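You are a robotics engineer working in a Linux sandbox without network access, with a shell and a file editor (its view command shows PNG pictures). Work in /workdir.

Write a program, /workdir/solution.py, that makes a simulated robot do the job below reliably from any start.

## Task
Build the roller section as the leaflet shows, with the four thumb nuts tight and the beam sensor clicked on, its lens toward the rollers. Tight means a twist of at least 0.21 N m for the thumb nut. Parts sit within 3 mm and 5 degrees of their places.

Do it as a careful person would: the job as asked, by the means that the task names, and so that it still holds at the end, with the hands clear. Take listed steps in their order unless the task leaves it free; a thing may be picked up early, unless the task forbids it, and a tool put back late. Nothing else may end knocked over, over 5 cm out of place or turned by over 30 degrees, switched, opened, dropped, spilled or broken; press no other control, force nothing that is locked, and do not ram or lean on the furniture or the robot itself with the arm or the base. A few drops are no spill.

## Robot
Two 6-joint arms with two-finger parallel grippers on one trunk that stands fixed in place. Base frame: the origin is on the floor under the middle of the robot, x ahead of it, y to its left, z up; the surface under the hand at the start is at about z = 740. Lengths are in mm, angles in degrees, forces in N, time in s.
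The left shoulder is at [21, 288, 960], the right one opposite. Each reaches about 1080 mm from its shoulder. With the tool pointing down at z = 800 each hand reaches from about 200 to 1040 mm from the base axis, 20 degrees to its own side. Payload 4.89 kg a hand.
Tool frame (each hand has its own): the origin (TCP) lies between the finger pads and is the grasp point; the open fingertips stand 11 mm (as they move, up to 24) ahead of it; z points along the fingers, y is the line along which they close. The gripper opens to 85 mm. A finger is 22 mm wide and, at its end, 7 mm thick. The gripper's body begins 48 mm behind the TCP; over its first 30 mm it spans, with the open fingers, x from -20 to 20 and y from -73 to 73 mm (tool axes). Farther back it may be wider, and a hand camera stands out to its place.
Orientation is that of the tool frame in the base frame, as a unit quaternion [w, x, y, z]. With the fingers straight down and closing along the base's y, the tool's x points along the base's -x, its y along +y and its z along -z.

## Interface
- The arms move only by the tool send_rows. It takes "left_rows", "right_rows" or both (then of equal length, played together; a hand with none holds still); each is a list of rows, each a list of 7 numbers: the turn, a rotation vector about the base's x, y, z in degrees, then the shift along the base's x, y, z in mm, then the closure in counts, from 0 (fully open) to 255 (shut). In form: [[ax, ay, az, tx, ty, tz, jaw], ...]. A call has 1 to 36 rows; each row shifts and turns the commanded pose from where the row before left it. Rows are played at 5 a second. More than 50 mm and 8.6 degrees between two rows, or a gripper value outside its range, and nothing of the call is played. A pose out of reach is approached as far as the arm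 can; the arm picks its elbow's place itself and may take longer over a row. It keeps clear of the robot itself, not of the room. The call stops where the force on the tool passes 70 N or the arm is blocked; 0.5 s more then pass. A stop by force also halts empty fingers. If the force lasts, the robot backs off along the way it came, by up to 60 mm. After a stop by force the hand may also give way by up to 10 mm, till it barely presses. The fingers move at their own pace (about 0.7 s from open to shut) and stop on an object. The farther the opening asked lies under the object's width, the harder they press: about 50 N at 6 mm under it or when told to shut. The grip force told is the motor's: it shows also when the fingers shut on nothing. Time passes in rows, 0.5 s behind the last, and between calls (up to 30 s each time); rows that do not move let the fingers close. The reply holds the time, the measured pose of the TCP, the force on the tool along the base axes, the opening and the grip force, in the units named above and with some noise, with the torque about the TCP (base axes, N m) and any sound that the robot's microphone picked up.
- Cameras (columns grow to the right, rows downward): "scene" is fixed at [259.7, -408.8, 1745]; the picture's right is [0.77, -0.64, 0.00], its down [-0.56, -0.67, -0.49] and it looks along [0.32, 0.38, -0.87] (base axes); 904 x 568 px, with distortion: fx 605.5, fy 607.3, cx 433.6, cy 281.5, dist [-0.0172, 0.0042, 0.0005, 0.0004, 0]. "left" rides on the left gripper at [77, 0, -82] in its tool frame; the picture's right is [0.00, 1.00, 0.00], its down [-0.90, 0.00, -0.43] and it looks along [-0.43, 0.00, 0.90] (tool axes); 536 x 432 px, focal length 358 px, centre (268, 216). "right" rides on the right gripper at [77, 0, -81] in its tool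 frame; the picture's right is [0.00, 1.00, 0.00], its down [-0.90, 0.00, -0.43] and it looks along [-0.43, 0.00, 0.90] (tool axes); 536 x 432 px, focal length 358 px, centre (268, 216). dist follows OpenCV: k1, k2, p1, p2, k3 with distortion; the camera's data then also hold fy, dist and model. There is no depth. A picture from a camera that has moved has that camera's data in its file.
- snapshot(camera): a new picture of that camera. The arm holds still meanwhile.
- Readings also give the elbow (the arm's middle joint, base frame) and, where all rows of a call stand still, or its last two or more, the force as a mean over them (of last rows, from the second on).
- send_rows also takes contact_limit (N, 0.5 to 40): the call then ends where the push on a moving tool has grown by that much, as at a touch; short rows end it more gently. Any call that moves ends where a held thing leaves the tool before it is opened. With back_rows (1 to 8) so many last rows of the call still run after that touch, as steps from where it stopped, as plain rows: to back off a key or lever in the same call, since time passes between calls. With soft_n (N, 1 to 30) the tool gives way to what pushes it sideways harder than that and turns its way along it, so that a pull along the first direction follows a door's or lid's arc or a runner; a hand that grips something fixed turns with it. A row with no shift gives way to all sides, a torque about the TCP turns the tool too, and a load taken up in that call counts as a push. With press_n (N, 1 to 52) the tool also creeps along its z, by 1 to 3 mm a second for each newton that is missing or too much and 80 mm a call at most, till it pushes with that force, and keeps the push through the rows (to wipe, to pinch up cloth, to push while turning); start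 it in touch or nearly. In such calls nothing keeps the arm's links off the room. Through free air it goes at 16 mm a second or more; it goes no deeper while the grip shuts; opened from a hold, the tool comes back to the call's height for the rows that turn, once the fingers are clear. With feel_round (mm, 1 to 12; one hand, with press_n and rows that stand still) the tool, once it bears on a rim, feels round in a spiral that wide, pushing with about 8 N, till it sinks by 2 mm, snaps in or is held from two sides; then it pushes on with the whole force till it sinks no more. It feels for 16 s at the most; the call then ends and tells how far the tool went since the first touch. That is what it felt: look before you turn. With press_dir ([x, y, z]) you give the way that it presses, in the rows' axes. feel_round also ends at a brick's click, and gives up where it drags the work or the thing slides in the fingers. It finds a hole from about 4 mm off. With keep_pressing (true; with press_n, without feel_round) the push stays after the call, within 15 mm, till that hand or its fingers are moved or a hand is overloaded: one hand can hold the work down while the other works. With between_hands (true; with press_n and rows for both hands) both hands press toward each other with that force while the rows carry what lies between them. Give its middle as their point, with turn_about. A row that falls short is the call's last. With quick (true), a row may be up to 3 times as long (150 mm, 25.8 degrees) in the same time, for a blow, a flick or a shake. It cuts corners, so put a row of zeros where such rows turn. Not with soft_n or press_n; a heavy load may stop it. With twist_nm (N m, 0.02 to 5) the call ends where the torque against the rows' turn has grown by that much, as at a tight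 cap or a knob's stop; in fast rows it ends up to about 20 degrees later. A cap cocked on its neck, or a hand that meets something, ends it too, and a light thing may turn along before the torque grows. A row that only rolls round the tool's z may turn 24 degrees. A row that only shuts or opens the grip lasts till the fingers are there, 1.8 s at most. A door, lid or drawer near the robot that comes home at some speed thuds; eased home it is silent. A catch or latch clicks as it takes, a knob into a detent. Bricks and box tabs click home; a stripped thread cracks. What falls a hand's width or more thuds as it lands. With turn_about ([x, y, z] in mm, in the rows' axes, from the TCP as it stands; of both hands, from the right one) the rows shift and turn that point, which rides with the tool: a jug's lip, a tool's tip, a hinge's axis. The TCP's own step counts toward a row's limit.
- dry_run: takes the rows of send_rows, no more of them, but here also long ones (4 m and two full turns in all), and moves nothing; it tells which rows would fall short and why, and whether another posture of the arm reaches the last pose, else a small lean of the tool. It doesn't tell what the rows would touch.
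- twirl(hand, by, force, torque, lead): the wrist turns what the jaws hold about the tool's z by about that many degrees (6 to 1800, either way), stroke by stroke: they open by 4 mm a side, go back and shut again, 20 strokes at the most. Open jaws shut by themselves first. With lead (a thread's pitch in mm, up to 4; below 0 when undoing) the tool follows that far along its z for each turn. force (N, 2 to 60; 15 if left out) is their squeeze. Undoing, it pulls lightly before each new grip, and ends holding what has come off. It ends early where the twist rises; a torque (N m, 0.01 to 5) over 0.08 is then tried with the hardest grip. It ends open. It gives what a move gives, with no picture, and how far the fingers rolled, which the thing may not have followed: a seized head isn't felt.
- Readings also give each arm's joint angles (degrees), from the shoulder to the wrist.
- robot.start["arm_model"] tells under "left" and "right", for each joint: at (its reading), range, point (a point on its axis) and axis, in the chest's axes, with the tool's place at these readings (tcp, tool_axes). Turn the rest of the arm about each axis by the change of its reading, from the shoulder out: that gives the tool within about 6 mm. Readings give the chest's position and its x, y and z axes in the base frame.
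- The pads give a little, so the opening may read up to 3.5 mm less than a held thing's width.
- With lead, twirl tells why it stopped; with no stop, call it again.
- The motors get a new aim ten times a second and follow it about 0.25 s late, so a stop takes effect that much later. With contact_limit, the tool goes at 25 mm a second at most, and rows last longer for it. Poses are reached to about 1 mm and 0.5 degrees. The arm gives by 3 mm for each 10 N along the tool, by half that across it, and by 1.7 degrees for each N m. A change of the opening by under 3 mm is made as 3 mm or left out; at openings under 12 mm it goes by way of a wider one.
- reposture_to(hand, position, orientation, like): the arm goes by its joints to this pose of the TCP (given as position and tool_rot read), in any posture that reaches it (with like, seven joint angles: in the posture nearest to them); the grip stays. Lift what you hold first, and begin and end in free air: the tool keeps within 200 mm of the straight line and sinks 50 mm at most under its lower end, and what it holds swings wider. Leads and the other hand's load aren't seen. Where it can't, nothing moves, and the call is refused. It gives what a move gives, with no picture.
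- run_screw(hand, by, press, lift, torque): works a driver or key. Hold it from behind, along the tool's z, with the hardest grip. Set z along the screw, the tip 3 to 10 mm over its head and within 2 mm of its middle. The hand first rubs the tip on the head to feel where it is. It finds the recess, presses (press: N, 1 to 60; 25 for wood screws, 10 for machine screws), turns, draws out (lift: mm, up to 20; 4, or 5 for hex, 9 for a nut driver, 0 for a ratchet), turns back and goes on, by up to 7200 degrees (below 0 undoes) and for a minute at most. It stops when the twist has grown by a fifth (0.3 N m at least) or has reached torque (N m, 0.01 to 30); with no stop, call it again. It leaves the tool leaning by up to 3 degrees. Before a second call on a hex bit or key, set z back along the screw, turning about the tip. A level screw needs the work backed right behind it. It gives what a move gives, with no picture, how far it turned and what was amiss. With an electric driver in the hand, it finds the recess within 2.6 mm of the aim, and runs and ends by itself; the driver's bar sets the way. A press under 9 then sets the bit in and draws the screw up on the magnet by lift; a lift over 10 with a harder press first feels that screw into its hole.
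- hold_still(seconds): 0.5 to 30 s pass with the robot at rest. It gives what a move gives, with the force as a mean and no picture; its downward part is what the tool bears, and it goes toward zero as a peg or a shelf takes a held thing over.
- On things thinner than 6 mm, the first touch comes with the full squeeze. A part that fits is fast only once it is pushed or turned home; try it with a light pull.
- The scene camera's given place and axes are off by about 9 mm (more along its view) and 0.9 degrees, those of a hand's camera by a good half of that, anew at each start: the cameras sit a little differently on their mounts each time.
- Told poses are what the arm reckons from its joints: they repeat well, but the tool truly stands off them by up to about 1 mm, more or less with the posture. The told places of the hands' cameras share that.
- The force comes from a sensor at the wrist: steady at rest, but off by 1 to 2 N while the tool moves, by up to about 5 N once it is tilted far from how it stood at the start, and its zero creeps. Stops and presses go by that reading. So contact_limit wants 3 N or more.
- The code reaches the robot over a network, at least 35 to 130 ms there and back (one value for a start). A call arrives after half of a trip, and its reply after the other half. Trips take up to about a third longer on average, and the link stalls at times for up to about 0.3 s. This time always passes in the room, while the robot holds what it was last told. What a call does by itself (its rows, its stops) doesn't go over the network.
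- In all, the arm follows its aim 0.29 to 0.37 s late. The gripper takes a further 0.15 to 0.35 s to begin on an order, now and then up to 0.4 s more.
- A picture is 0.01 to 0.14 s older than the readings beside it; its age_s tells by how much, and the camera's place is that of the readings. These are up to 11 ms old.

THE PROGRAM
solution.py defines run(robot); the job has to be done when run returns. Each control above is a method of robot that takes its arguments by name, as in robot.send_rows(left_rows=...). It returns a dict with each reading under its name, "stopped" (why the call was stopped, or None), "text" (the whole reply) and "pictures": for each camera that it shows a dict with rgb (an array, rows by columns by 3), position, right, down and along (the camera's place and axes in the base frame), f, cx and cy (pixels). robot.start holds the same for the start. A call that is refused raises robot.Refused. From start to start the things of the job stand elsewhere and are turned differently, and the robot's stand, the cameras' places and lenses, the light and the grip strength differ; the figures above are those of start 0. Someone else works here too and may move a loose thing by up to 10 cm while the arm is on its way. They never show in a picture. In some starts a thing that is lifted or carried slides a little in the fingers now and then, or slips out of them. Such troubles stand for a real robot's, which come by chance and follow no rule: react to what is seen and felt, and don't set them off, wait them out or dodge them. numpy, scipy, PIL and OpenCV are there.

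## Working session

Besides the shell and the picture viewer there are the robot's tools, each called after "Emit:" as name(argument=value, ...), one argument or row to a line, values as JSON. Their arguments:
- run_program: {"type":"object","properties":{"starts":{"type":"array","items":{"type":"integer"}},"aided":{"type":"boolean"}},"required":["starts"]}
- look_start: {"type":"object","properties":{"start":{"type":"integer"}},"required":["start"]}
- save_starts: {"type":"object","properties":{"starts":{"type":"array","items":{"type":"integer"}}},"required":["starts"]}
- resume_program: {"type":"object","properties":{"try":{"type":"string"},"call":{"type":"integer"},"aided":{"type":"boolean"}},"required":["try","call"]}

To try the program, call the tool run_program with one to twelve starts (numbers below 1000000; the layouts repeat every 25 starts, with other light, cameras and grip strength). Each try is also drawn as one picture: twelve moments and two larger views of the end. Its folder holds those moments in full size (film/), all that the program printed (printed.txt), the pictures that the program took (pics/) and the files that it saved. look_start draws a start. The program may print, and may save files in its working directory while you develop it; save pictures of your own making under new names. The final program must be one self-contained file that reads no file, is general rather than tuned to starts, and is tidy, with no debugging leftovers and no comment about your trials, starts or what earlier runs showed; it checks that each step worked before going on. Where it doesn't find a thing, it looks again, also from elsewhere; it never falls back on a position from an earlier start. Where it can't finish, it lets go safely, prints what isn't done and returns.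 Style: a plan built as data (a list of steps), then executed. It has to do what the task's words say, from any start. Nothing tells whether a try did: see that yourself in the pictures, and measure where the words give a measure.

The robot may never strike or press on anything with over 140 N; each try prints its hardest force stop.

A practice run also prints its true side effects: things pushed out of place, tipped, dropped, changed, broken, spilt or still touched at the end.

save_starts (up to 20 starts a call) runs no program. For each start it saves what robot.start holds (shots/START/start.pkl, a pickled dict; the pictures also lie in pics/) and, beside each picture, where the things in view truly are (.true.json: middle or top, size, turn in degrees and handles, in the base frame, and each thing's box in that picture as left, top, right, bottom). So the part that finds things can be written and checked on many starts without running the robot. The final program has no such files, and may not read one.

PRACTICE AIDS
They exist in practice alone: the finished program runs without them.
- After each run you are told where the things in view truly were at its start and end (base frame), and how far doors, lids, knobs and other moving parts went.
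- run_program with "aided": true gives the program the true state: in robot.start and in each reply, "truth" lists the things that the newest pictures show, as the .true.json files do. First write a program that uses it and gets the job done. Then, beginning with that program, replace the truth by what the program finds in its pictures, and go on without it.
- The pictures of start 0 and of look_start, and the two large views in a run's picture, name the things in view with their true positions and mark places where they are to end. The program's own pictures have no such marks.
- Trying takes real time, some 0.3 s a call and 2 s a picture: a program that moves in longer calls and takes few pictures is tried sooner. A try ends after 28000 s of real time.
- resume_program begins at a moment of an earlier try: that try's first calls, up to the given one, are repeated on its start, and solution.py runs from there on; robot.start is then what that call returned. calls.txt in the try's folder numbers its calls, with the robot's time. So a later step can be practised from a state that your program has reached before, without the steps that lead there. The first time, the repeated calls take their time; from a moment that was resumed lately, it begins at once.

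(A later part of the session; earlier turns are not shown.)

```bash
cd /workdir/dev; cat src/35_find.py
```

```text
# ------------------------------------------------------------------------------------ finding things

BENCH, COARSE_CELL = np.array([(380.0, -760.0), (1240.0, 760.0)]), 5

# A stance is a way to rest on the bench: a pose, and how far a thing may be off it along and
# about the base axes, if it lies along x.
LYING, LEANING = np.array([10, 10, 0.5, 0.2, 0.2, 30]), np.array([10, 10, 6, 0.01, 4, 10])
ROLLER_STANCES = [(shift(z=17), LEANING), (shift(z=12.5), LYING), (shift(z=24), LYING), (shift(z=20.5), LEANING / 2)]
SENSOR_STANCES = [(shift(z=11) @ turn(Y, 90), LYING), (shift(z=20), LYING),
                  (shift(z=13) @ turn(Y, 90) @ turn(Z, 90), LYING)]

# Per kind: how many there are, their stances, the level and the headings at which they are
# sought, and the rounds by which a fit closes in from a first guess.
Search = namedtuple('Search', 'count stances level yaws coarse')
BY_COLOUR, BY_PATTERN = rounds(Edges.by_colour, 16, 10, 6, 4), rounds(Edges.by_pattern, 14, 8, 4)
SEARCH = {
    'frame': Search(1, [(shift(), LYING)], 25, (0, 180), BY_COLOUR),
    'keeper bar': Search(2, [(shift(z=4), LYING)], 6, (0, 180), BY_COLOUR[1:]),
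    'guide rail': Search(2, [(shift(z=14), LYING)], 22, (0, 180), BY_COLOUR),
    'end stop': Search(1, [(shift(z=28), LYING)], 28, (0, 180), rounds(Edges.by_colour, 30, 22) + BY_COLOUR),
    'beam sensor': Search(1, SENSOR_STANCES, 11, (0, 180), BY_COLOUR),
    'leaflet': Search(1, [(shift(), LYING)], 1, (-135, -45), BY_COLOUR),
    'thumb nut': Search(4, [(shift(z=8), LYING)], 13, (0, 180), BY_PATTERN[1:]),
    'brake roller': Search(1, ROLLER_STANCES, 17, (0, 180), BY_PATTERN),
    'lane roller': Search(7, ROLLER_STANCES, 17, (0, 180), BY_PATTERN),
    'tray': Search(2, [(shift(), LYING), (turn(Z, 90), LYING)], 10, (0, 180), BY_COLOUR),
}
PARTS = [kind for kind in SEARCH if kind not in FIXTURES]
BELIEVED, SURE = 0.38, 0.52

# Bare steel and black plastic have no colour of their own. Per cue: a look, where the part shows it when it
# lies flat, how high, and a weight.
CUES = {
    'lane roller': (('lane roller', SHAPES['lane roller'], 3, 0.5), ('black', ROLLER_CAPS, 6, 1.0),
                    ('keeper bar', ROLLER_GLEAM, 7, 1.0)),
    'thumb nut': (('thumb nut', SHAPES['thumb nut'], 1, 1.0), ('bright', NUT_BUSH, 3, 1.0)),
}


def chart(views, kind, level, cell):
    """A map, on a level, of how much each spot looks like the kind. Steep looks count most."""
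    size = tuple(int(n) for n in (BENCH[1] - BENCH[0])[::-1] / cell)
    to_base = np.array([[0, cell, BENCH[0, 0]], [cell, 0, BENCH[0, 1]], [0, 0, level], [0, 0, 1]])
    total, weight = np.zeros((2, size[1], size[0]), np.float32)
    for view in views:
        lens = np.array([[view.f, 0, view.centre[0]], [0, view.f, view.centre[1]], [0, 0, 1]])
        warp = lens @ inverse(view.camera)[:3] @ to_base
        steepness = view.steepness()
        for layer, image in ((total, view.likeness(kind) * steepness), (weight, steepness)):
            layer += cv2.warpPerspective(image, warp, size, flags=cv2.INTER_LINEAR | cv2.WARP_INVERSE_MAP)
    return (total + 0.3e-3) / (weight + 1e-3)


def stencil(body, level, cell):
    """Weights that are positive on the body, as seen from above, and negative around it.

    What stands high above the level is left out, for it shifts with the viewpoint.
    """
    def distance_to(cells):
        return cv2.distanceTransform((~cells).astype(np.uint8), cv2.DIST_L2, 3) * cell / 3

    half = int((body.radius + 14) / cell)
    heights = np.full((6 * half + 3,) * 2, -np.inf)
    body.draw_top(heights, np.full(2, -(half + 1 / 3) * cell), cell / 3)
    inside = np.isfinite(heights) & (heights < level + 60)
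    around = (distance_to(np.isfinite(heights)) > 3) & (distance_to(inside) < 11)
    weights = inside / inside.sum() - around / around.sum()
    return 9 * cv2.resize(weights, (2 * half + 1,) * 2, interpolation=cv2.INTER_AREA).astype(np.float32)


def turned(weights, yaw):
    return cv2.warpAffine(weights, cv2.getRotationMatrix2D((len(weights) // 2,) * 2, yaw, 1), weights.shape)


def covered(bodies, size, area, cell):
    """The cells of a map that the bodies cover."""
    heights = np.full(size, -np.inf)
    for body in bodies:
        body.draw_top(heights, area[0], cell)
    return np.isfinite(heights)


def spot(views, kind, known, rest=None, raised=0.0):
    """Guesses, the best first, of where a thing of the kind lies: as usual, or else turned by rest and raised."""
    search = SEARCH[kind]
    model = Body(kind, search.stances[0][0] if rest is None else rest)
    cell = 1.5 if model.radius < 40 else 2.5
    taken = [body for body in known if body.kind not in ('frame', 'tray')]
    cues, lies_flat = [], model.pose[2, 2] > 0.9
    for look, shape, rise, weight in CUES[kind] if kind in CUES and lies_flat else [(kind, model.shape, 0, 1.0)]:
        looks = chart(views, look, TABLE + search.level + rise + raised, cell)
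        looks[covered(taken, looks.shape, BENCH, cell) & (look != 'black')] = 0.3
        cues.append((looks, weight * stencil(Body(kind, model.pose, shape), search.level, cell)))
    best, best_yaw = np.zeros((2, *looks.shape), np.float32)
    for yaw in np.arange(*search.yaws, min(15.0, math.degrees(6 / model.radius))):
        score = sum(cv2.filter2D(looks, -1, turned(weights, yaw)) for looks, weights in cues)
        best_yaw[score > best] = yaw
        np.maximum(best, score, out=best)
    while best.max() > 0.2:
        peak = np.unravel_index(best.argmax(), best.shape)
        place = flat(*(BENCH[0] + cell * np.array(peak)), TABLE, best_yaw[peak])
        yield place
        taken = covered([Body(kind, place @ model.pose)], best.shape, BENCH, cell)
        taken[peak] = True
        best[cv2.dilate(taken.astype(np.uint8), np.ones((5, 5), np.uint8)) > 0] = 0


def fit(body, views, leeway, others=(), schedule=FINE):
    """Moves the body till its edges lie on those in the pictures.

    Leeway tells how far it may be off at first, along and about its own axes.
    """
    first, stiffness = body.pose, 1 / np.square(leeway)
    for way, reach in schedule:
        matrix, pull = np.diag(stiffness), -stiffness * offset(first, body.pose)
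        for view in views:
            rows, misses = way(Edges(view, body, others), reach).equations(body.pose, reach / 4)
            matrix, pull = matrix + rows.T @ rows / 4, pull + rows.T @ misses / 4
        body.pose = nudged(body.pose, np.linalg.solve(matrix, pull))


def in_own_axes(leeway, rest):
    """The leeway along and about the axes of a body that is turned by rest."""
    return (np.reshape(leeway, (2, 3)) @ np.abs(rest[:3, :3]).round()).ravel()


def belief(body, views, others=()):
    """How well the pictures bear out the body's edges and the pattern of its ends (0 to 1)."""
    hits, counts = np.zeros((2, 3))
    for view in views:
        edges = Edges(view, body, others).by_contrast(2)
        good = edges.weight * (np.abs(edges.miss) < 0.6 + 0.5 * np.linalg.norm(edges.slope, axis=1))
        for i, group in enumerate((edges.lengthwise, ~edges.lengthwise)):
            hits[i], counts[i] = hits[i] + good[group].sum(), counts[i] + edges.counted[group].sum()
        for group, _ in edges.ends():
            hits[2] += edges.agreement(group, np.zeros((1, 2)))[0] * group.sum()
            counts[2] += group.sum()
    along, across, pattern = hits / (counts + 3)
    return float(math.sqrt(along * across) + pattern) / 2 if counts[2] else math.sqrt(along * across)


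def support(body, views, others=(), least_light=0.0):
    """The share of the body's visible edges that the pictures show, or None if hardly any are visible.

    An edge counts as visible only if it has the least light on one side.
    """
    hits = []
    for view in views:
        edges = Edges(view, body, others).by_contrast(2)
        good = edges.weight * (np.abs(edges.miss) < 0.8 + 0.3 * np.linalg.norm(edges.slope, axis=1))
        if len(good):
            light = sample(view.tints[0], edges.pixels + np.multiply.outer((-4, 0, 4), edges.across)).max(0)
            hits += list(good[edges.counted & (light >= least_light)])
    return float(np.mean(hits)) if len(hits) > 20 else None


def best_views(body, views, count=3):
    """The pictures that show most of the body, above all of its corners, from near by and from above."""
    corners, dots = apply(body.pose, body.shape.corners), apply(body.pose, body.shape.dots[::10, :3])
    worth = np.array([(view.shows(corners).mean() + 0.05 * view.shows(dots).mean())
                      * unit(view.eye - body.at)[2] ** 2 / np.linalg.norm(view.eye - body.at) for view in views])
    return [views[i] for i in np.argsort(-worth)[:count] if worth[i] > 0.3 * worth.max()]


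def near(body, bodies, within=20.0):
    return [other for other in bodies
            if other is not body and np.linalg.norm(other.at - body.at) < body.radius + other.radius + within]


def clash(body, other):
    """Whether two bodies would stand in each other."""
    if 'tray' in (body.kind, other.kind):
        return not (body.loose or other.loose) and np.linalg.norm(body.at - other.at) < 170
    small, large = sorted((body, other), key=lambda one: one.radius)
    return (large.shape.depth(apply(inverse(large.pose) @ small.pose, small.shape.filling), 0) > 1).mean() > 0.05


def best_stance(kind, place, views, known):
    """The body that explains a guess best."""
    tries = []
    for rest, leeway in SEARCH[kind].stances:
        body = Body(kind, place @ rest)
        own, others = best_views(body, views), near(body, known)
        fit(body, own, in_own_axes(leeway, rest), others, SEARCH[kind].coarse + FINE)
        body.trust = belief(body, own, others) - 0.005 * leeway[2]
        tries.append(body)
        if tries[0].trust < 0.1 and kind.endswith('roller'):
            break
    return max(tries, key=lambda body: body.trust)


def distinct(guesses, known, least):
    """The guesses, the best first, that are trusted enough and stand neither in a known body nor in a better one."""
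    found = []
    for body in sorted(guesses, key=lambda guess: -guess.trust):
        if body.trust > least and not any(clash(body, other) for other in near(body, known + found)):
            found.append(body)
    return found


def find(views, kind, count, known, least=BELIEVED):
    """Up to count things of the kind that the pictures show lying as usual, besides the known bodies."""
    guesses, found = [], []
    for place in itertools.islice(spot(views, kind, known), count + (16 if kind == 'lane roller' else 6)):
        for slide in (0, -18, 18) if kind.endswith('roller') else (0,):
            guesses.append(best_stance(kind, place @ shift(slide), views, known))
            if guesses[-1].trust > SURE or guesses[-1].trust < 0.15 and not slide:
                break
        found = distinct(guesses, known, least)
        if len(found) >= count and found[count - 1].trust > SURE:
            break
    return found[:count]


def level_heading(at):
    """The heading of the first of a pose's axes that is about level."""
    return heading(at[:3, int(abs(at[2, 0]) > 0.7)])


def refine(body, views, known, leeway, coarse=rounds(Edges.by_contrast, 6, 4)):
    """Fits a body that is about in place to the best of the pictures. Gives how well they bear it out."""
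    own, others = best_views(body, views), near(body, known, 60)
    leeway = np.multiply(leeway, (1, 1, 1, 1e-3 if body.kind.endswith('roller') else 1, 1, 1))
    fit(body, own, in_own_axes(leeway, turn(Z, -level_heading(body.pose)) @ body.pose), others, coarse + FINE)
    body.trust = belief(body, own, others)
    if body.loose:
        body.pose = moved(body.pose, max(0.0, TABLE + body.shape.high.min() - body.at[2]) * Z)
    return body.trust


def confirm(body, views, known):
    leeway = (3, 3, 3, 1, 1.5, 3) if body.kind.endswith('roller') else (3, 3, 0.3, 0.1, 0.1, 10)
    return refine(body, views, known, leeway)


def strayed(body, before):
    """How far the body's corners are at most from where they were at another pose."""
    return np.linalg.norm(apply(body.pose, body.shape.corners) - apply(before, body.shape.corners), axis=1).max()


def lies_there(part, views, known):
    """Whether the pictures show a part within 3 mm of where it is taken to be."""
    seen, own, others = Body(part.kind, part.pose), best_views(part, views), near(part, known)
    fit(seen, own, (2, 2, 1, 0.01, 0.5, 0.5), others)
    part.trust = max((support(seen, own, others) or 0) - 0.3, belief(seen, own, others))
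    return part.trust > 0.42 and strayed(seen, part.pose) < 3


def rolled(*angles):
    return [turn(X, angle) for angle in angles]


# The ways up in which a part may land when it falls, in groups that look alike from above.
TUMBLES = {
    'lane roller': [rolled(0)],
    'brake roller': [rolled(0)],
    'keeper bar': [rolled(0, 90)],
    'guide rail': [rolled(0, 90, -90, 180)],
    'end stop': [rolled(0, 180, 20, -20), rolled(90, -90, 65, -65, 115, -115)],
    'thumb nut': [rolled(0, 180) + [turn(Z, yaw) @ roll for yaw in range(0, 360, 60) for roll in rolled(35, 145)],
                  rolled(90, -90, 65, -65, 115, -115)],
    'beam sensor': [[lean @ pose(rest[:3, :3]) for rest, _ in SENSOR_STANCES
                     for lean in (*rolled(0, 35, -35), turn(Y, 30), turn(Y, -30))]],
}
FALLEN = np.array([10, 10, 6, 8, 5, 15])


def settled(kind, place, rest, heights):
    """A part that is turned by rest, as it comes to lie at a place on a map of heights."""
    shape = SHAPES[kind]
    at = place @ rest @ shift(*-np.median(shape.filling, 0))
    own = np.vstack([shape.filling, shape.corners])
    points = apply(at, own)
    cells = (points[:, :2] - BENCH[0]).round().astype(int)
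    rises = heights.take(np.ravel_multi_index(cells.T, heights.shape, 'clip')) - points[:, 2]
    slopes = np.linspace(-0.5, 0.5, 41) * shape.long
    needs = (rises - np.outer(slopes, own[:, 0])).max(1)
    best = (needs + np.abs(slopes)).argmin()
    lean = place @ turn(Y, -math.degrees(math.atan(slopes[best]))) @ inverse(place)
    return Body(kind, moved(lean @ at, needs[best] * Z))


def find_anywhere(views, kind, known):
    """Guesses, the best first, at a part of the kind that may lie any way up and on anything."""
    heights = np.full((BENCH[1] - BENCH[0]).astype(int), TABLE, np.float32)
    for body in known:
        body.draw_top(heights, BENCH[0])
    heights, guesses = cv2.erode(heights, np.ones((8, 8), np.uint8)), find(views, kind, 1, known, 0.0)
    for rests, raised in itertools.product(TUMBLES[kind], (0, 22, 45, 70, 92)):
        for place in itertools.islice(spot(views, kind, known, rests[0], raised), 8 if kind == 'lane roller' else 3):
            for body in (settled(kind, place, rest, heights) for rest in rests):
                if abs(body.at[2] - TABLE - SEARCH[kind].level - raised) < 25:
                    body.trust = refine(body, views, known, FALLEN, SEARCH[kind].coarse) - 0.02
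                    guesses.append(body)
    return distinct(guesses, known, 0.2)


def right_way_round(frame, views):
    """The frame's pose, turned end for end if the peg and the deep slots show it so."""
    def agreement(at):
        hits = []
        for view in views:
            edges = Edges(view, Body('frame', at)).by_contrast(2)
            telling = (np.abs(np.abs(edges.local[:, 0]) - STOP_X) < 8) & (edges.local[:, 2] > STOP_FLOOR + 1)
            hits += list((edges.weight * (np.abs(edges.miss) < 1))[telling])
        return np.mean(hits or [0])
    return max((frame.pose, frame.pose @ turn(Z, 180)), key=agreement)


def lens_evidence(sensor, views):
    """Above 0 if the pictures show red where a pose of the sensor puts its lens, below 0 if they do not."""
    total, spots = 0.0, apply(sensor, LENS)
    for view in views:
        toward = view.eye - spots.mean(0)
        size = sensor[:3, 1] @ toward * view.f / (toward @ toward)
        if size > 0.25 and view.shows(spots).all():
            total += (size - 0.2) * (2 * ramp(sample(view.tints[1], view.project(spots)[None]), 0.1, 0.3).mean() - 1)
    return total


def orient(sensor, views):
    """Turns the sensor, a plain box but for its lens, to have that where the pictures show it."""
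    flips = ((shift(), 0.1), (turn(X, 180), 0.05), (turn(Y, 180), 0), (turn(Z, 180), 0))
    sensor.pose = sensor.pose @ max(flips, key=lambda flip: lens_evidence(sensor.pose @ flip[0], views) + flip[1])[0]


def bench_top(views, bodies, cell=COARSE_CELL):
    """A map of the cells where the bench top is bare, or would be without the loose bodies."""
    bare = (chart(views, 'bench', TABLE, cell) > 0.7).astype(np.uint8)
    labels = cv2.connectedComponents(cv2.morphologyEx(bare, cv2.MORPH_OPEN, np.ones((5, 5))))[1]
    middle = labels[:, labels.shape[1] // 6:-labels.shape[1] // 6]
    top = np.isin(labels, middle[middle > 0])
    rows, columns = np.flatnonzero(top.mean(1) > 0.2), np.flatnonzero(top.mean(0) > 0.4)
    under = covered([body for body in bodies if body.loose], top.shape, BENCH, cell).astype(np.uint8)
    result = np.zeros_like(under)
    window = np.s_[rows[0]:rows[-1], columns[0]:columns[-1]]
    result[window] = (top | cv2.dilate(under, np.ones((9, 9), np.uint8)))[window]
    return cv2.morphologyEx(result, cv2.MORPH_CLOSE, np.ones((3, 3)))


def calibrate(hand, views, frame):
    """Finds how the hand's camera really sits, from pictures of the frame taken from many sides.

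    The unknowns are the frame's pose, the camera's mount and a little play of the arm at each picture.
    """
    told, standing = [view.tool for view in views], frame.pose
    count = 12 + 6 * len(views)
    for way, reach in rounds(Edges.by_colour, 20, 14, 10, 7, 5, 4) + rounds(Edges.by_contrast, 3, 3, 2, 2, 2):
        play = np.repeat((0.05, 0.01) if reach > 3 else (0.3, 0.03), 3)
        leeway = np.r_[30, 30, 0.03, 0.01, 0.01, 30, 5, 5, 5, 0.6, 0.6, 0.6, np.tile(play, len(views))]
        strayed = [offset(standing, frame.pose), offset(MOUNT, hand.mount)]
        strayed += [offset(tool, view.tool) for tool, view in zip(told, views)]
        matrix, pull = np.diag(leeway ** -2), -np.concatenate(strayed) / leeway ** 2
        for i, view in enumerate(views):
            edges = way(Edges(view, frame), reach)
            (own, misses), (mount, _), (arm, _) = (edges.equations(axes, reach / 4)
                                                   for axes in (frame.pose, view.camera, view.tool))
            rows = np.zeros((len(misses), count))
            rows[:, :12], rows[:, 12 + 6 * i:18 + 6 * i] = np.c_[own, -mount], -arm
            matrix, pull = matrix + rows.T @ rows, pull + rows.T @ misses
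        steps = np.linalg.solve(matrix, pull).reshape(-1, 6)
        frame.pose, hand.mount = nudged(frame.pose, steps[0]), nudged(hand.mount, steps[1])
        for view, step in zip(views, steps[2:]):
            view.tool = nudged(view.tool, step)
```

```bash
cd /workdir/dev; cat src/60_cell.py
```

```text
# ------------------------------------------------------------------------------------ the work cell

# Places of the left hand for looking over the bench, as x, y, z and pitch; the right hand's are mirrored.
PARKED = (450, 480, 1100)
FAR_LOOKS = ((*PARKED, 0), (740, 480, 1090, 0), (880, 330, 1040, 10), (720, 130, 1070, 0), (470, 130, 1100, 0))
NEAR_LINES = ((570, (90, 300, 510), 960, -8), (740, (510, 300, 90), 970, -8), (900, (90, 300, 510), 970, 0))
NEAR_LOOKS = tuple((x, y, z, pitch) for x, ys, z, pitch in NEAR_LINES for y in ys)


class Cell:
    """The two hands, what is known to stand on the bench, and how the hands get about over it."""

    def __init__(self, robot):
        self.link = Link(robot)
        self.hands = [Hand(self.link, 'left'), Hand(self.link, 'right')]
        self.frame, self.others, self.seats, self.top, self.surveyed = None, [], {}, None, False

    @property
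    def bodies(self):
        return [self.frame, *self.others] if self.frame else []

    def loose(self, *kinds):
        return [body for body in self.others if body.kind in kinds and body.loose]

    def over_frame(self, part):
        return (np.abs(apply(inverse(self.frame.pose) @ part.pose, part.shape.filling)[:, :2]) < (187, 89)).all(1).any()

    def planner(self, coming=()):
        return Planner(self.hands, [*self.bodies, *coming], self.top)

    def seat(self, part):
        """Notes that the part now belongs to the frame."""
        self.seats[part] = inverse(self.frame.pose) @ part.pose
        part.loose = self.surveyed = False

    def seated_at(self, seat):
        return next((part for part, at in self.seats.items() if np.linalg.norm((at - seat)[:3, 3]) < 10), None)

    def locked_in(self, part):
        return any(sinks_into(part, 12 * Z, other) > 1 for other in self.seats if other is not part)

    def forget(self, part):
        self.others = [body for body in self.others if body is not part]
        self.seats.pop(part, None)

    def move_frame(self, to):
        self.frame.pose = to
        for body, seat in self.seats.items():
            body.pose = to @ seat

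    def way_round(self, start, end):
        """Spots by which the shortest way between two points keeps off the rollers."""
        def length(via):
            line = apply(inverse(self.frame.pose), [start, *via, end])[:, :2]
            crosses = (np.abs(np.linspace(line[:-1], line[1:], 40)) < (190, 75)).all(2).sum()
            return np.linalg.norm(np.diff(line, axis=0), axis=1).sum() + 100 * crosses

        corners = apply(self.frame.pose, list(itertools.product((-235, 235), (-120, 120), [0])))
        ways = (via for count in range(3) for via in itertools.permutations(corners, count))
        return [spot[:2] for spot in min(ways, key=length)]

    def travel(self, hand, goal, load=None, stay_clear=False):
        """Takes a hand, and what it carries, to a pose: low over the bench, but clear of everything on the way.

        There is room for the load to slide and pivot in the fingers. Small parts go round the rollers,
        between which they would be lost if they fell. To stay clear, the hand may stop above the pose.
        """
        room = Room([body for body in self.bodies if body is not load], BENCH, (22.0,), 4.0)
        points, via = [finger_points(0, round(hand.width)), BODY_POINTS], ()
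        if load:
            own, slide = np.vstack([load.shape.corners, load.shape.filling[::7]]), 60 * load.shape.long
            for side in (-1, 1):
                points += [apply(hand.held @ shift(side * slide), own), apply(turn(Y, side * 9) @ hand.held, own)]
        if load and not load.shape.long:
            via = self.way_round(*((tool @ hand.held)[:3, 3] for tool in (hand.tool, goal)))
        points, way = np.vstack(points), hand.way_to(goal, via)
        heights = np.maximum(room.maps[0], TABLE + 40)

        def clearing(tools):
            return np.array([tool[2, 3] + room.overlap(apply(tool, points), heights) for tool in tools])

        def raised(levels):
            return [hand.pulled_in(moved(tool, max(0.0, level - tool[2, 3]) * Z)) for tool, level in zip(way, levels)]

        needs = clearing(way)
        needs = maximum_filter1d(np.maximum(needs, clearing(raised([needs.max()] * len(way)))), 3)
        levels = np.minimum(np.maximum.accumulate(needs), np.maximum.accumulate(needs[::-1])[::-1])
        across = raised(levels)
        up = hand.upright_way(way[0], levels[0]) if levels[0] > way[0][2, 3] else []
        down = hand.upright_way(goal, levels[-1])[-2::-1] + [goal] if levels[-1] > goal[2, 3] and not stay_clear else []
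        stopped = hand.go(*up, *across[1:], *down, rest=2)
        if stopped:
            raise Trouble(f'the {hand.name} hand was stopped on its way: {stopped}')

    def park(self, hand):
        goal = pointing(np.multiply(PARKED, (1, hand.side, 1)))
        if np.abs(hand.tool - goal).max() > 5:
            self.travel(hand, goal)

    def use(self, hand):
        """Leaves the bench to one hand."""
        self.park(next(other for other in self.hands if other is not hand))

    def look(self, hand, tools):
        self.use(hand)
        hand.set_opening(85)
        views = []
        for tool in tools:
            self.travel(hand, hand.pulled_in(tool, 8.0), stay_clear=True)
            views.append(hand.snap())
        return views

    def sweep(self, places):
        return [view for hand in self.hands
                for view in self.look(hand, [pointing((x, y * hand.side, z), 0, pitch) for x, y, z, pitch in places])]

    def look_at(self, body, yaws, pitch=0.0):
        """Pictures of a body from those of some directions that the nearer hand can manage."""
        hand = self.hands[int(body.at[1] < 0)]
        tools = [hand.looking_at(body.at, 215 + 0.6 * body.radius, yaw, pitch)
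                 for yaw in sorted((yaw + 180) % 360 - 180 for yaw in yaws)]
        return self.look(hand, [tool for tool in tools if hand.strain(hand.pulled_in(tool, 8.0)) < math.inf
                                and hand.posture(tool).stretch < FULL_STRETCH + 80])

    def look_round(self, body):
        """Pictures of a body from all round it or, if it lies far out, with the hand leaning toward it."""
        views = self.look_at(body, level_heading(body.pose) + np.array([-125, -55, 55, 125]))
        return views if len(views) > 1 else views + self.look_at(body, (-40, 40), 25)

    def stays(self, part, views):
        """Whether a part shows in its place: in the pictures, or else in more from all round it."""
        return lies_there(part, views, self.bodies) or lies_there(part, self.look_round(part), self.bodies)

    def find_frame(self, views):
        for place in spot(views, 'frame', []):
            return Body('frame', place)
        raise Trouble('the frame is not to be seen')

    def calibrate_cameras(self, views):
        """Finds the frame, and from it how each camera sits. Gives the pictures taken for that."""
        rough, taken, poses = self.find_frame(views), [], []
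        self.frame = rough
        for hand in self.hands:
            target = np.r_[rough.at[:2], TABLE + 40] + (0, 50 * hand.side, 0)
            own = self.look(hand, [hand.looking_at(target - (back, 0, 0), 290, yaw * hand.side, pitch)
                                   for yaw, pitch, back in ((0, 0, 0), (75, -10, 40), (-75, 20, 40))])
            taken += own
            own = [view for view in views if view.hand is hand][-2:] + own
            frame = Body('frame', poses[0] if poses else rough.pose)
            calibrate(hand, own, frame)
            frame.pose = right_way_round(frame, own)
            calibrate(hand, own, frame)
            if belief(frame, own) < BELIEVED:
                raise Trouble('the frame does not match the pictures')
            poses.append(frame.pose)
        self.frame.pose = nudged(poses[0], offset(*poses) / 2)
        return taken

    def follow_frame(self, views):
        """Finds the frame again, wherever it stands now."""
        frame = Body('frame', self.frame.pose)
        fit(frame, best_views(frame, views, 4), LYING, list(self.seats))
        if belief(frame, best_views(frame, views, 4), list(self.seats)) < BELIEVED:
            frame = self.find_frame(views)
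            if frame.pose[:3, 0] @ self.frame.pose[:3, 0] < 0:
                frame.pose = frame.pose @ turn(Z, 180)
            fit(frame, best_views(frame, views, 4), LYING, (), BY_COLOUR + FINE)
        self.move_frame(frame.pose)

    def missing(self, kind):
        return SEARCH[kind].count - sum(body.kind == kind for body in self.bodies)

    def hunt(self, kind, views):
        """Looks closely at the likeliest places of a missing part till it shows. Tells whether it did."""
        for guess in find_anywhere(views, kind, self.bodies)[:3]:
            views += self.look_round(guess)
            refine(guess, views, self.bodies, FALLEN / 3)
            rivals = near(guess, find_anywhere(views, kind, self.bodies), -guess.radius)
            for part in distinct([guess, *rivals], self.bodies, BELIEVED):
                self.others.append(part)
                return True
        return False

    def hunt_all(self, views):
        for kind in PARTS:
            while self.missing(kind) and self.hunt(kind, views):
                pass

    def survey(self):
        """Looks over the whole bench and hunts, if need be from nearer, for parts that are not where they were.

        A part counts as gone from its seat if it does not show there, but somewhere else.
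        """
        views, first = self.sweep(FAR_LOOKS), self.top is None
        if first:
            views += self.calibrate_cameras(views)
        else:
            self.follow_frame(views)
        for body in list(self.others):
            if body not in self.seats and confirm(body, views, self.bodies) < BELIEVED:
                self.forget(body)
        for kind in filter(self.missing, SEARCH if first else FIXTURES):
            self.others += find(views, kind, self.missing(kind), self.bodies)
        self.hunt_all(views)
        if any(map(self.missing, PARTS)):
            views += self.sweep(NEAR_LOOKS)
            self.hunt_all(views)
        for part in list(self.seats):
            in_doubt = not (self.missing(part.kind) or self.locked_in(part) or self.stays(part, views))
            if in_doubt and self.hunt(part.kind, views):
                self.forget(part)
        for sensor in self.loose('beam sensor'):
            orient(sensor, views)
        self.top, self.surveyed = bench_top(views, self.others), True
```

```bash
cd /workdir/dev; cat src/70_work.py
```

```text
# ------------------------------------------------------------------------------------ handling parts

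SNAG, SHOULDER = (2.5, 0.22), 12
SLIPS = [shift(z=20) @ slip @ shift(z=-20)
         for slip in (shift(), shift(x=7), shift(x=-7), shift(z=6), turn(Y, 7), turn(Y, -7))]
SLIDES = [side * length for length in range(16, 110, 11) for side in (-1, 1)]


def snags(hand, free):
    """Whether a held part bears on something. At one end of a long part that shows mostly in the torque."""
    return (abs(hand.load - free) > SNAG).any()


def passes_mouth(hand, entry, level, free):
    return hand.lower(level + entry.mouth - 4, entry.touch, rest=3) < 2.5 and not snags(hand, free)


def gets_down(hand, entry, level):
    return hand.lower(level, entry.touch, beyond=3) < 2.5


def onto_bench(hand, entry, level, _):
    return hand.lower(level, entry.touch, beyond=4) < 8


def into_slots(hand, entry, level, free):
    return passes_mouth(hand, entry, level, free) and gets_down(hand, entry, level)


def onto_studs(hand, entry, level, free):
    """The studs have shoulders below their tops, over which a bar has to be wiggled."""
    if not passes_mouth(hand, entry, level, free):
        return False
    hand.lower(level + entry.mouth - SHOULDER + 2, entry.touch)
    for radius in (2.0, 1.6, 1.2):
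        hand.wiggle(radius, 6)
        for wider in (2.6, 1.8, 3.2, 2.4):
            if snags(hand, free):
                hand.wiggle(wider)
        if snags(hand, free):
            return False
    for _ in range(3):
        if gets_down(hand, entry, level):
            return True
        hand.wiggle(1.6)
    return False


def onto_peg(hand, entry, level, _):
    if not gets_down(hand, entry, level):
        hand.press(6, feel_round=3)
    return abs(hand.tool[2, 3] - level) < 2.5


# How a part goes into its seat: the way down, which tells whether it got there, from how high, how far
# aside it has to be for the camera to see the seat, how true its ends have to be, the height at which
# they enter, the force that ends the way down, and how far above its seat it then rests.
Entry = namedtuple('Entry', 'descend hover peek tolerance mouth touch rest')
ENTRIES = {
    'lane roller': Entry(into_slots, 30, 0, 0.8, 13, 8, 0),
    'brake roller': Entry(into_slots, 30, 0, 0.8, 13, 8, 0),
    'keeper bar': Entry(onto_studs, 58, 28, 0.45, 48, 10, 0),
    'guide rail': Entry(onto_studs, 50, 28, 0.45, 40, 10, 0),
    'thumb nut': Entry(onto_peg, 36, 0, 0.4, None, 4, 5.5),
    'end stop': Entry(into_slots, 42, 0, 0.8, 29, 10, 0),
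    'beam sensor': Entry(onto_peg, 24, 0, 0.45, None, 5, 1.2),
}
ON_BENCH = Entry(onto_bench, 30, 0, 3.0, None, 5, 0)
SEARCH_STEPS = ((0, 0, 0), (0, 0, 0), (0.7, 0, 0), (-0.7, 0, 0), (0, 0.7, 0), (0, -0.7, 0))
DRAG_PRESS = 6
FRAME_PLAY = np.array([1, 1, 0.3, 0.05, 0.05, 0.2])
FRAME_GUESSES = ((0, 0), (-1.8, 0), (1.8, 0), (0, -1.5), (0, 1.5))
HELD_FAST, SLID = np.array([1, 0.3, 0.15, 0.1, 0.1, 0.2]), np.array([5, 0.3, 4, 0.5, 4, 0.5])


def holds(move):
    return move.hand.jaw == 255 and abs(move.hand.width - move.grasp.width) < 3


def check_grip(move):
    if not holds(move):
        raise Trouble(f'the {move.part.kind} is not between the fingers')


def sight(cell, move):
    """Brings the open fingers over the part and finds just how it lies, if need be in pictures from all round it."""
    hand, part, before = move.hand, move.part, move.part.pose

    def approach():
        cell.use(hand)
        hand.set_opening(move.pick.opening)
        cell.travel(hand, hand.pulled_in(moved(part.pose @ move.pick.twin @ move.grasp.tool, 65 * Z)))

    approach()
    if confirm(part, [hand.snap()], cell.bodies) < 0.3:
        part.pose = before
        if refine(part, cell.look_round(part), cell.bodies, FALLEN / 3) < BELIEVED:
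            raise Trouble(f'the {part.kind} is not where it was')
        approach()


def take(cell, move):
    """Looks at the part, grips it and lifts it. Gives up if the look calls for another grasp."""
    hand, part, grasp, pick = move.hand, move.part, move.grasp, move.pick
    before, others = part.pose, [body for body in cell.bodies if body is not part]
    sight(cell, move)
    if strayed(part, before) > 2.5:
        room, same = Room(others, around(part.at, 400)), grasp._replace(taken=[(pick.twin, 0)])
        if best_hold(hand, same, part.pose, room, True).cost > pick.cost + 6:
            return False
    tool = part.pose @ pick.twin @ grasp.tool
    hand.go(moved(tool, 26 * Z), rest=1)
    hand.settle(moved(tool, 26 * Z), [(0, 0, 20)], 0.6 if pick.cost > 4 else 1.5)
    free = hand.load
    if hand.lower(tool[2, 3], 6) < 2.5:
        hand.grip(0)
    if not holds(move):
        hand.failed_at.append(tool)
        hand.grip(pick.opening)
        raise Trouble(f'the fingers do not get round the {part.kind}')
    hand.held = shift(*(inverse(hand.tool) @ tool)[:3, 3] * (1, 0, 1)) @ inverse(grasp.tool)
    if cell.over_frame(part):
        aside = way_out(part, apply(tool, finger_points(grasp.width, round(grasp.width))), others)
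        if aside.any():
            hand.go(moved(hand.tool, aside), step=4, rest=1, contact_limit=10)
        draw_back(hand, tool[2, 3] + 50, free)
    else:
        hand.rise(25)
    check_grip(move)
    return True


def sight_in_hand(move, view):
    """Notes how the part sits in the fingers: about as before, unless the picture shows that it has slid or pivoted.

    Tells whether it sits well enough to be fitted.
    """
    part, held, fits = move.part, move.hand.held, []
    long = part.shape.long
    leeway = SLID if long else in_own_axes(SLID, inverse(move.grasp.tool))
    guesses = [(held, leeway if long else in_own_axes(HELD_FAST, inverse(move.grasp.tool)), 5, 0)]
    guesses += [(slip @ held, leeway, 14, 0.2) for slip in SLIPS]
    guesses += [(held @ shift(slide), leeway, 14, 0.2 + abs(slide) / 1000) for slide in SLIDES if long]
    for guess, leeway, reach, doubt in guesses:
        seen = Body(part.kind, view.tool @ guess)
        fit(seen, [view], leeway, (), rounds(Edges.by_contrast, reach, (reach + 4) // 2, 4) + FINE)
        for _ in range(2 * long):
            fit(seen, [view], leeway, (), rounds(Edges.by_contrast, 5) + FINE)
        fits.append(((support(seen, [view]) or 0) + belief(seen, [view]) - doubt, inverse(view.tool) @ seen.pose))
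        if fits[-1][0] > 1.3:
            break
    part.trust, seen = max(fits, key=lambda entry: entry[0])
    if part.trust > 0.6:
        move.hand.held = seen
    part.pose = view.tool @ move.hand.held
    return part.trust > (1.0 if long else 0.6) and abs(apply(move.grasp.tool @ seen, (0, 0, 0))[0]) < 15


def sight_frame(cell, view, held_part):
    """Refines where the frame is, as the hand over it reckons. A poor match calls for a survey, if none is fresh."""
    covers, fits = [held_part, *cell.seats], []
    for aside in FRAME_GUESSES:
        frame = Body('frame', cell.frame.pose @ shift(*aside))
        fit(frame, [view], FRAME_PLAY, covers, rounds(Edges.by_contrast, 4) + FINE)
        match = support(frame, [view], covers, least_light=0.5)
        if match is None:
            return
        fits.append((match - 0.12 * any(aside), frame.pose))
    match, seen = max(fits, key=lambda entry: entry[0])
    if match < 0.3 and not cell.surveyed:
        raise Trouble('the frame is not where it was')
    cell.move_frame(seen)


def draw_back(hand, height, free):
    """Wiggles a held part up to a height. Lets go of it if it sticks."""
    for _ in range(math.ceil((height - hand.tool[2, 3]) / 10)):
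        hand.wiggle(1.3, -10)
        if free[0] - hand.load[0] > 9:
            hand.wiggle(1.3, 10)
            hand.grip(hand.width + 8)
            raise Trouble('the part sticks on its way back')


def put(cell, move, seat=None):
    """Carries the held part over its goal, lines it up by sight and lowers it till it rests there."""
    hand, part = move.hand, move.part
    entry = ON_BENCH if seat is None else ENTRIES[part.kind]
    ends = np.outer((-0.8, 0.8), part.shape.high * X) + part.shape.low * Z
    peek = math.copysign(entry.peek, move.goal[:3, 1] @ (hand.base - move.goal[:3, 3])) * move.goal[:3, 1]
    droop = 0.16 * part.shape.high[0] * part.shape.long

    def aim():
        return (move.goal if seat is None else cell.frame.pose @ seat) @ move.place.twin @ inverse(hand.held)

    cell.travel(hand, moved(aim(), entry.hover * Z + peek), part)
    for aside in SEARCH_STEPS:
        free = hand.weigh()
        check_grip(move)
        view = hand.snap()
        sits_well = sight_in_hand(move, view)
        if seat is not None:
            if not sits_well:
                raise Trouble(f'the {part.kind} sits askew in the fingers')
            sight_frame(cell, view, part)
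        above = moved(aim(), entry.hover * Z + aside)
        hand.go(moved(hand.tool, 0.4 * entry.peek * Z), moved(above, (4 + 0.3 * entry.peek) * Z), above, rest=2)
        hand.settle(above, apply(hand.held, ends), entry.tolerance)
        entered = entry.descend(hand, entry, aim()[2, 3] + entry.rest, free)
        check_grip(move)
        if entered:
            part.pose = moved(aim() @ hand.held, entry.rest * Z)
            return
        draw_back(hand, above[2, 3] + droop, free)
        hand.go(moved(hand.tool, peek), rest=2)
    hand.failed_at.append(aim())
    raise Trouble(f'the {part.kind} does not go into its place')


def draw_off(hand, grasp):
    hand.grip(grasp.width + 2 * RELAY_GAP)
    hand.go(hand.tool @ shift(z=-110))


def pass_on(cell, move):
    """Holds the part out to the other hand and leaves it to that. Gives the move as that hand goes on with it."""
    giver, part, (taker, grasp, twin) = move.hand, move.part, move.place
    cell.travel(giver, move.goal @ inverse(giver.held), part)
    check_grip(move)
    sight_in_hand(move, giver.snap())
    giving = (giver.tool @ inverse(move.grasp.tool), move.grasp)
    if not keep_apart(giving, (part.pose @ twin, grasp), room=MEETING_ROOM / 2):
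        raise Trouble(f'the {part.kind} has slid too far in the fingers')
    onward, tool = move._replace(hand=taker, grasp=grasp), part.pose @ twin @ grasp.tool
    taker.set_opening(grasp.width + 2 * RELAY_GAP)
    cell.travel(taker, tool @ shift(z=-110))
    if not (taker.go(tool @ shift(z=-35)) or taker.go(tool, step=4, rest=1, contact_limit=6)):
        taker.grip(0)
    if not holds(onward):
        draw_off(taker, grasp)
        raise Trouble(f'the {taker.name} hand does not get hold of the {part.kind}')
    taker.held = inverse(grasp.tool)
    draw_off(giver, move.grasp)
    return onward


def drag(cell, move):
    """Presses the shut fingers on a part, draws it along and finds it again."""
    hand, part = move.hand, move.part
    cell.use(hand)
    hand.set_opening(0)
    cell.travel(hand, moved(move.tool, 25 * Z))
    hand.failed_at.append(move.tool)
    if hand.lower(move.tool[2, 3], 4, beyond=4) > 4:
        raise Trouble(f'the fingers do not get onto the {part.kind}')
    count = min(32, 6 + int(np.linalg.norm(move.by) / 5))
    hand.send([np.zeros(6)] * 4 + [np.r_[0, 0, 0, move.by / count]] * count, press_n=DRAG_PRESS, press_dir=[0, 0, -1])
    hand.rise(45)
    cell.forget(part)
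    if not cell.hunt(part.kind, cell.look_round(Body(part.kind, move.goal))):
        raise Trouble(f'the {part.kind} is lost from sight')


def let_go(move):
    move.hand.grip(move.place.opening)
    move.hand.rise(45)


def lay_in(cell, move):
    """Lets go and checks in a picture, and if need be in more from elsewhere, that the part stays."""
    let_go(move)
    if not cell.stays(move.part, [move.hand.snap()]):
        raise Trouble(f'the {move.part.kind} has not stayed in its place')


def click_on(cell, move):
    """Presses the sensor onto its peg, harder and harder till it snaps in."""
    for force in (20, 32, 44, 52, 52):
        if 'snap' not in cell.link.sounds:
            move.hand.press(force)
    if 'snap' not in cell.link.sounds:
        move.hand.rise(30)
        raise Trouble('the sensor does not click on')
    move.part.pose = moved(move.part.pose, -ENTRIES[move.part.kind].rest * Z)
    lay_in(cell, move)


# ------------------------------------------------------------------------------------ tightening

SNUG, TIGHT = 0.2, 0.45
THREAD_PITCH, MOST_TURNS, NUT_OPENING = 1.0, 10, 38
Stroke = namedtuple('Stroke', 'cost hand grasp start span')


def best_stroke(cell, nut):
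    """The hand, the grasp and the range of angles at which a nut on its stud is best turned."""
    room = Room([body for body in cell.bodies if body is not nut], around(nut.at, 400))
    phases, strokes = [nut.pose @ turn(Z, -22.5 * i) for i in range(16)], []
    for hand, grasp in itertools.product(cell.hands, grasps_of(nut.kind)):
        costs = np.array([best_hold(hand, grasp._replace(put=[(shift(), 0)]), at, room, False, MOST_TILT[nut.kind]).cost
                          for at in phases])
        rolls = np.array([hand.posture(at @ grasp.tool).roll for at in phases])
        cost = grasp.cost + np.linalg.norm(hand.tool[:3, 3] - nut.at) / 300
        for first, count in itertools.product(range(0, 16, 2), range(2, 14, 2)):
            passed = np.arange(first, first + count + 1) % 16
            if np.abs(np.diff(rolls[passed])).max() < 90:
                total = cost + costs[passed].max() + 10 / count
                strokes.append(Stroke(total, hand, grasp, phases[first], 22.5 * count))
    if cheapest(strokes).cost == math.inf:
        raise Trouble('there is no room to turn the nut')
    return cheapest(strokes)


def turn_once(stroke, axis):
    """One stroke about the vertical through a point. Gives how far it went and the twist at its end, in N m.

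    Once the nut is snug the stroke goes on in small steps, between which the twist is read at rest.
    """
    hand = stroke.hand
    step = 22.5 if -hand.tool[2, 2] > 0.995 else 7.5

    def twist():
        return hand.reading('ft_torque')[2] + np.cross(hand.tool[:3, 3] - axis, hand.reading('contact_force'))[2] / 1000

    def spin(degrees, sink=0.0, **options):
        count = max(1, math.ceil(abs(degrees) / step))
        return hand.send([np.array([0, 0, degrees, 0, 0, -sink]) / count] * count, quick=True,
                         turn_about=[*map(float, axis - hand.tool[:3, 3])], **options)

    def angle():
        return (heading((stroke.start @ stroke.grasp.tool)[:3, 1]) - heading(hand.tool[:3, 1]) + 40) % 360 - 40

    idle, reached = twist(), 0.0
    hand.grip(0)
    if abs(hand.width - stroke.grasp.width) > 3:
        raise Trouble('the nut is not between the fingers')
    spin(-stroke.span, 1.5, twist_nm=SNUG)
    for _ in range(int((stroke.span - angle()) / 5)):
        spin(-5)
        reached = twist() - idle
        if reached > TIGHT:
            break
    hand.grip(NUT_OPENING)
    done = angle()
    if reached <= TIGHT:
        spin(done)
    return done, reached


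def run_down(cell, nut, seat):
    """Turns a nut down its stud till it is tight, and checks that it is right down. Gives the twist reached."""
    stroke, turns = best_stroke(cell, nut), 0.0
    hand, tool = stroke.hand, stroke.start @ stroke.grasp.tool
    height = cell.seats[nut][2, 3] - seat[2, 3]
    cell.use(hand)
    hand.set_opening(NUT_OPENING)
    cell.travel(hand, moved(tool, 24 * Z))
    if hand.lower(tool[2, 3] + 3, 6) > 2.5:
        raise Trouble('something is in the way at the nut')
    while turns < MOST_TURNS:
        start = moved(tool, -min(height, THREAD_PITCH * turns) * Z)
        hand.go(moved(start, 3 * Z), start, step=8, rest=1)
        done, twist = turn_once(stroke, nut.at)
        turns += done / 360
        if twist > TIGHT:
            nut.pose = moved(stroke.start @ turn(Z, -done), -height * Z)
            cell.seat(nut)
            hand.rise(45)
            if not cell.stays(nut, [hand.snap()]):
                raise Trouble('the nut jams before it is right down')
            return twist
    raise Trouble('the nut does not get tight')
```

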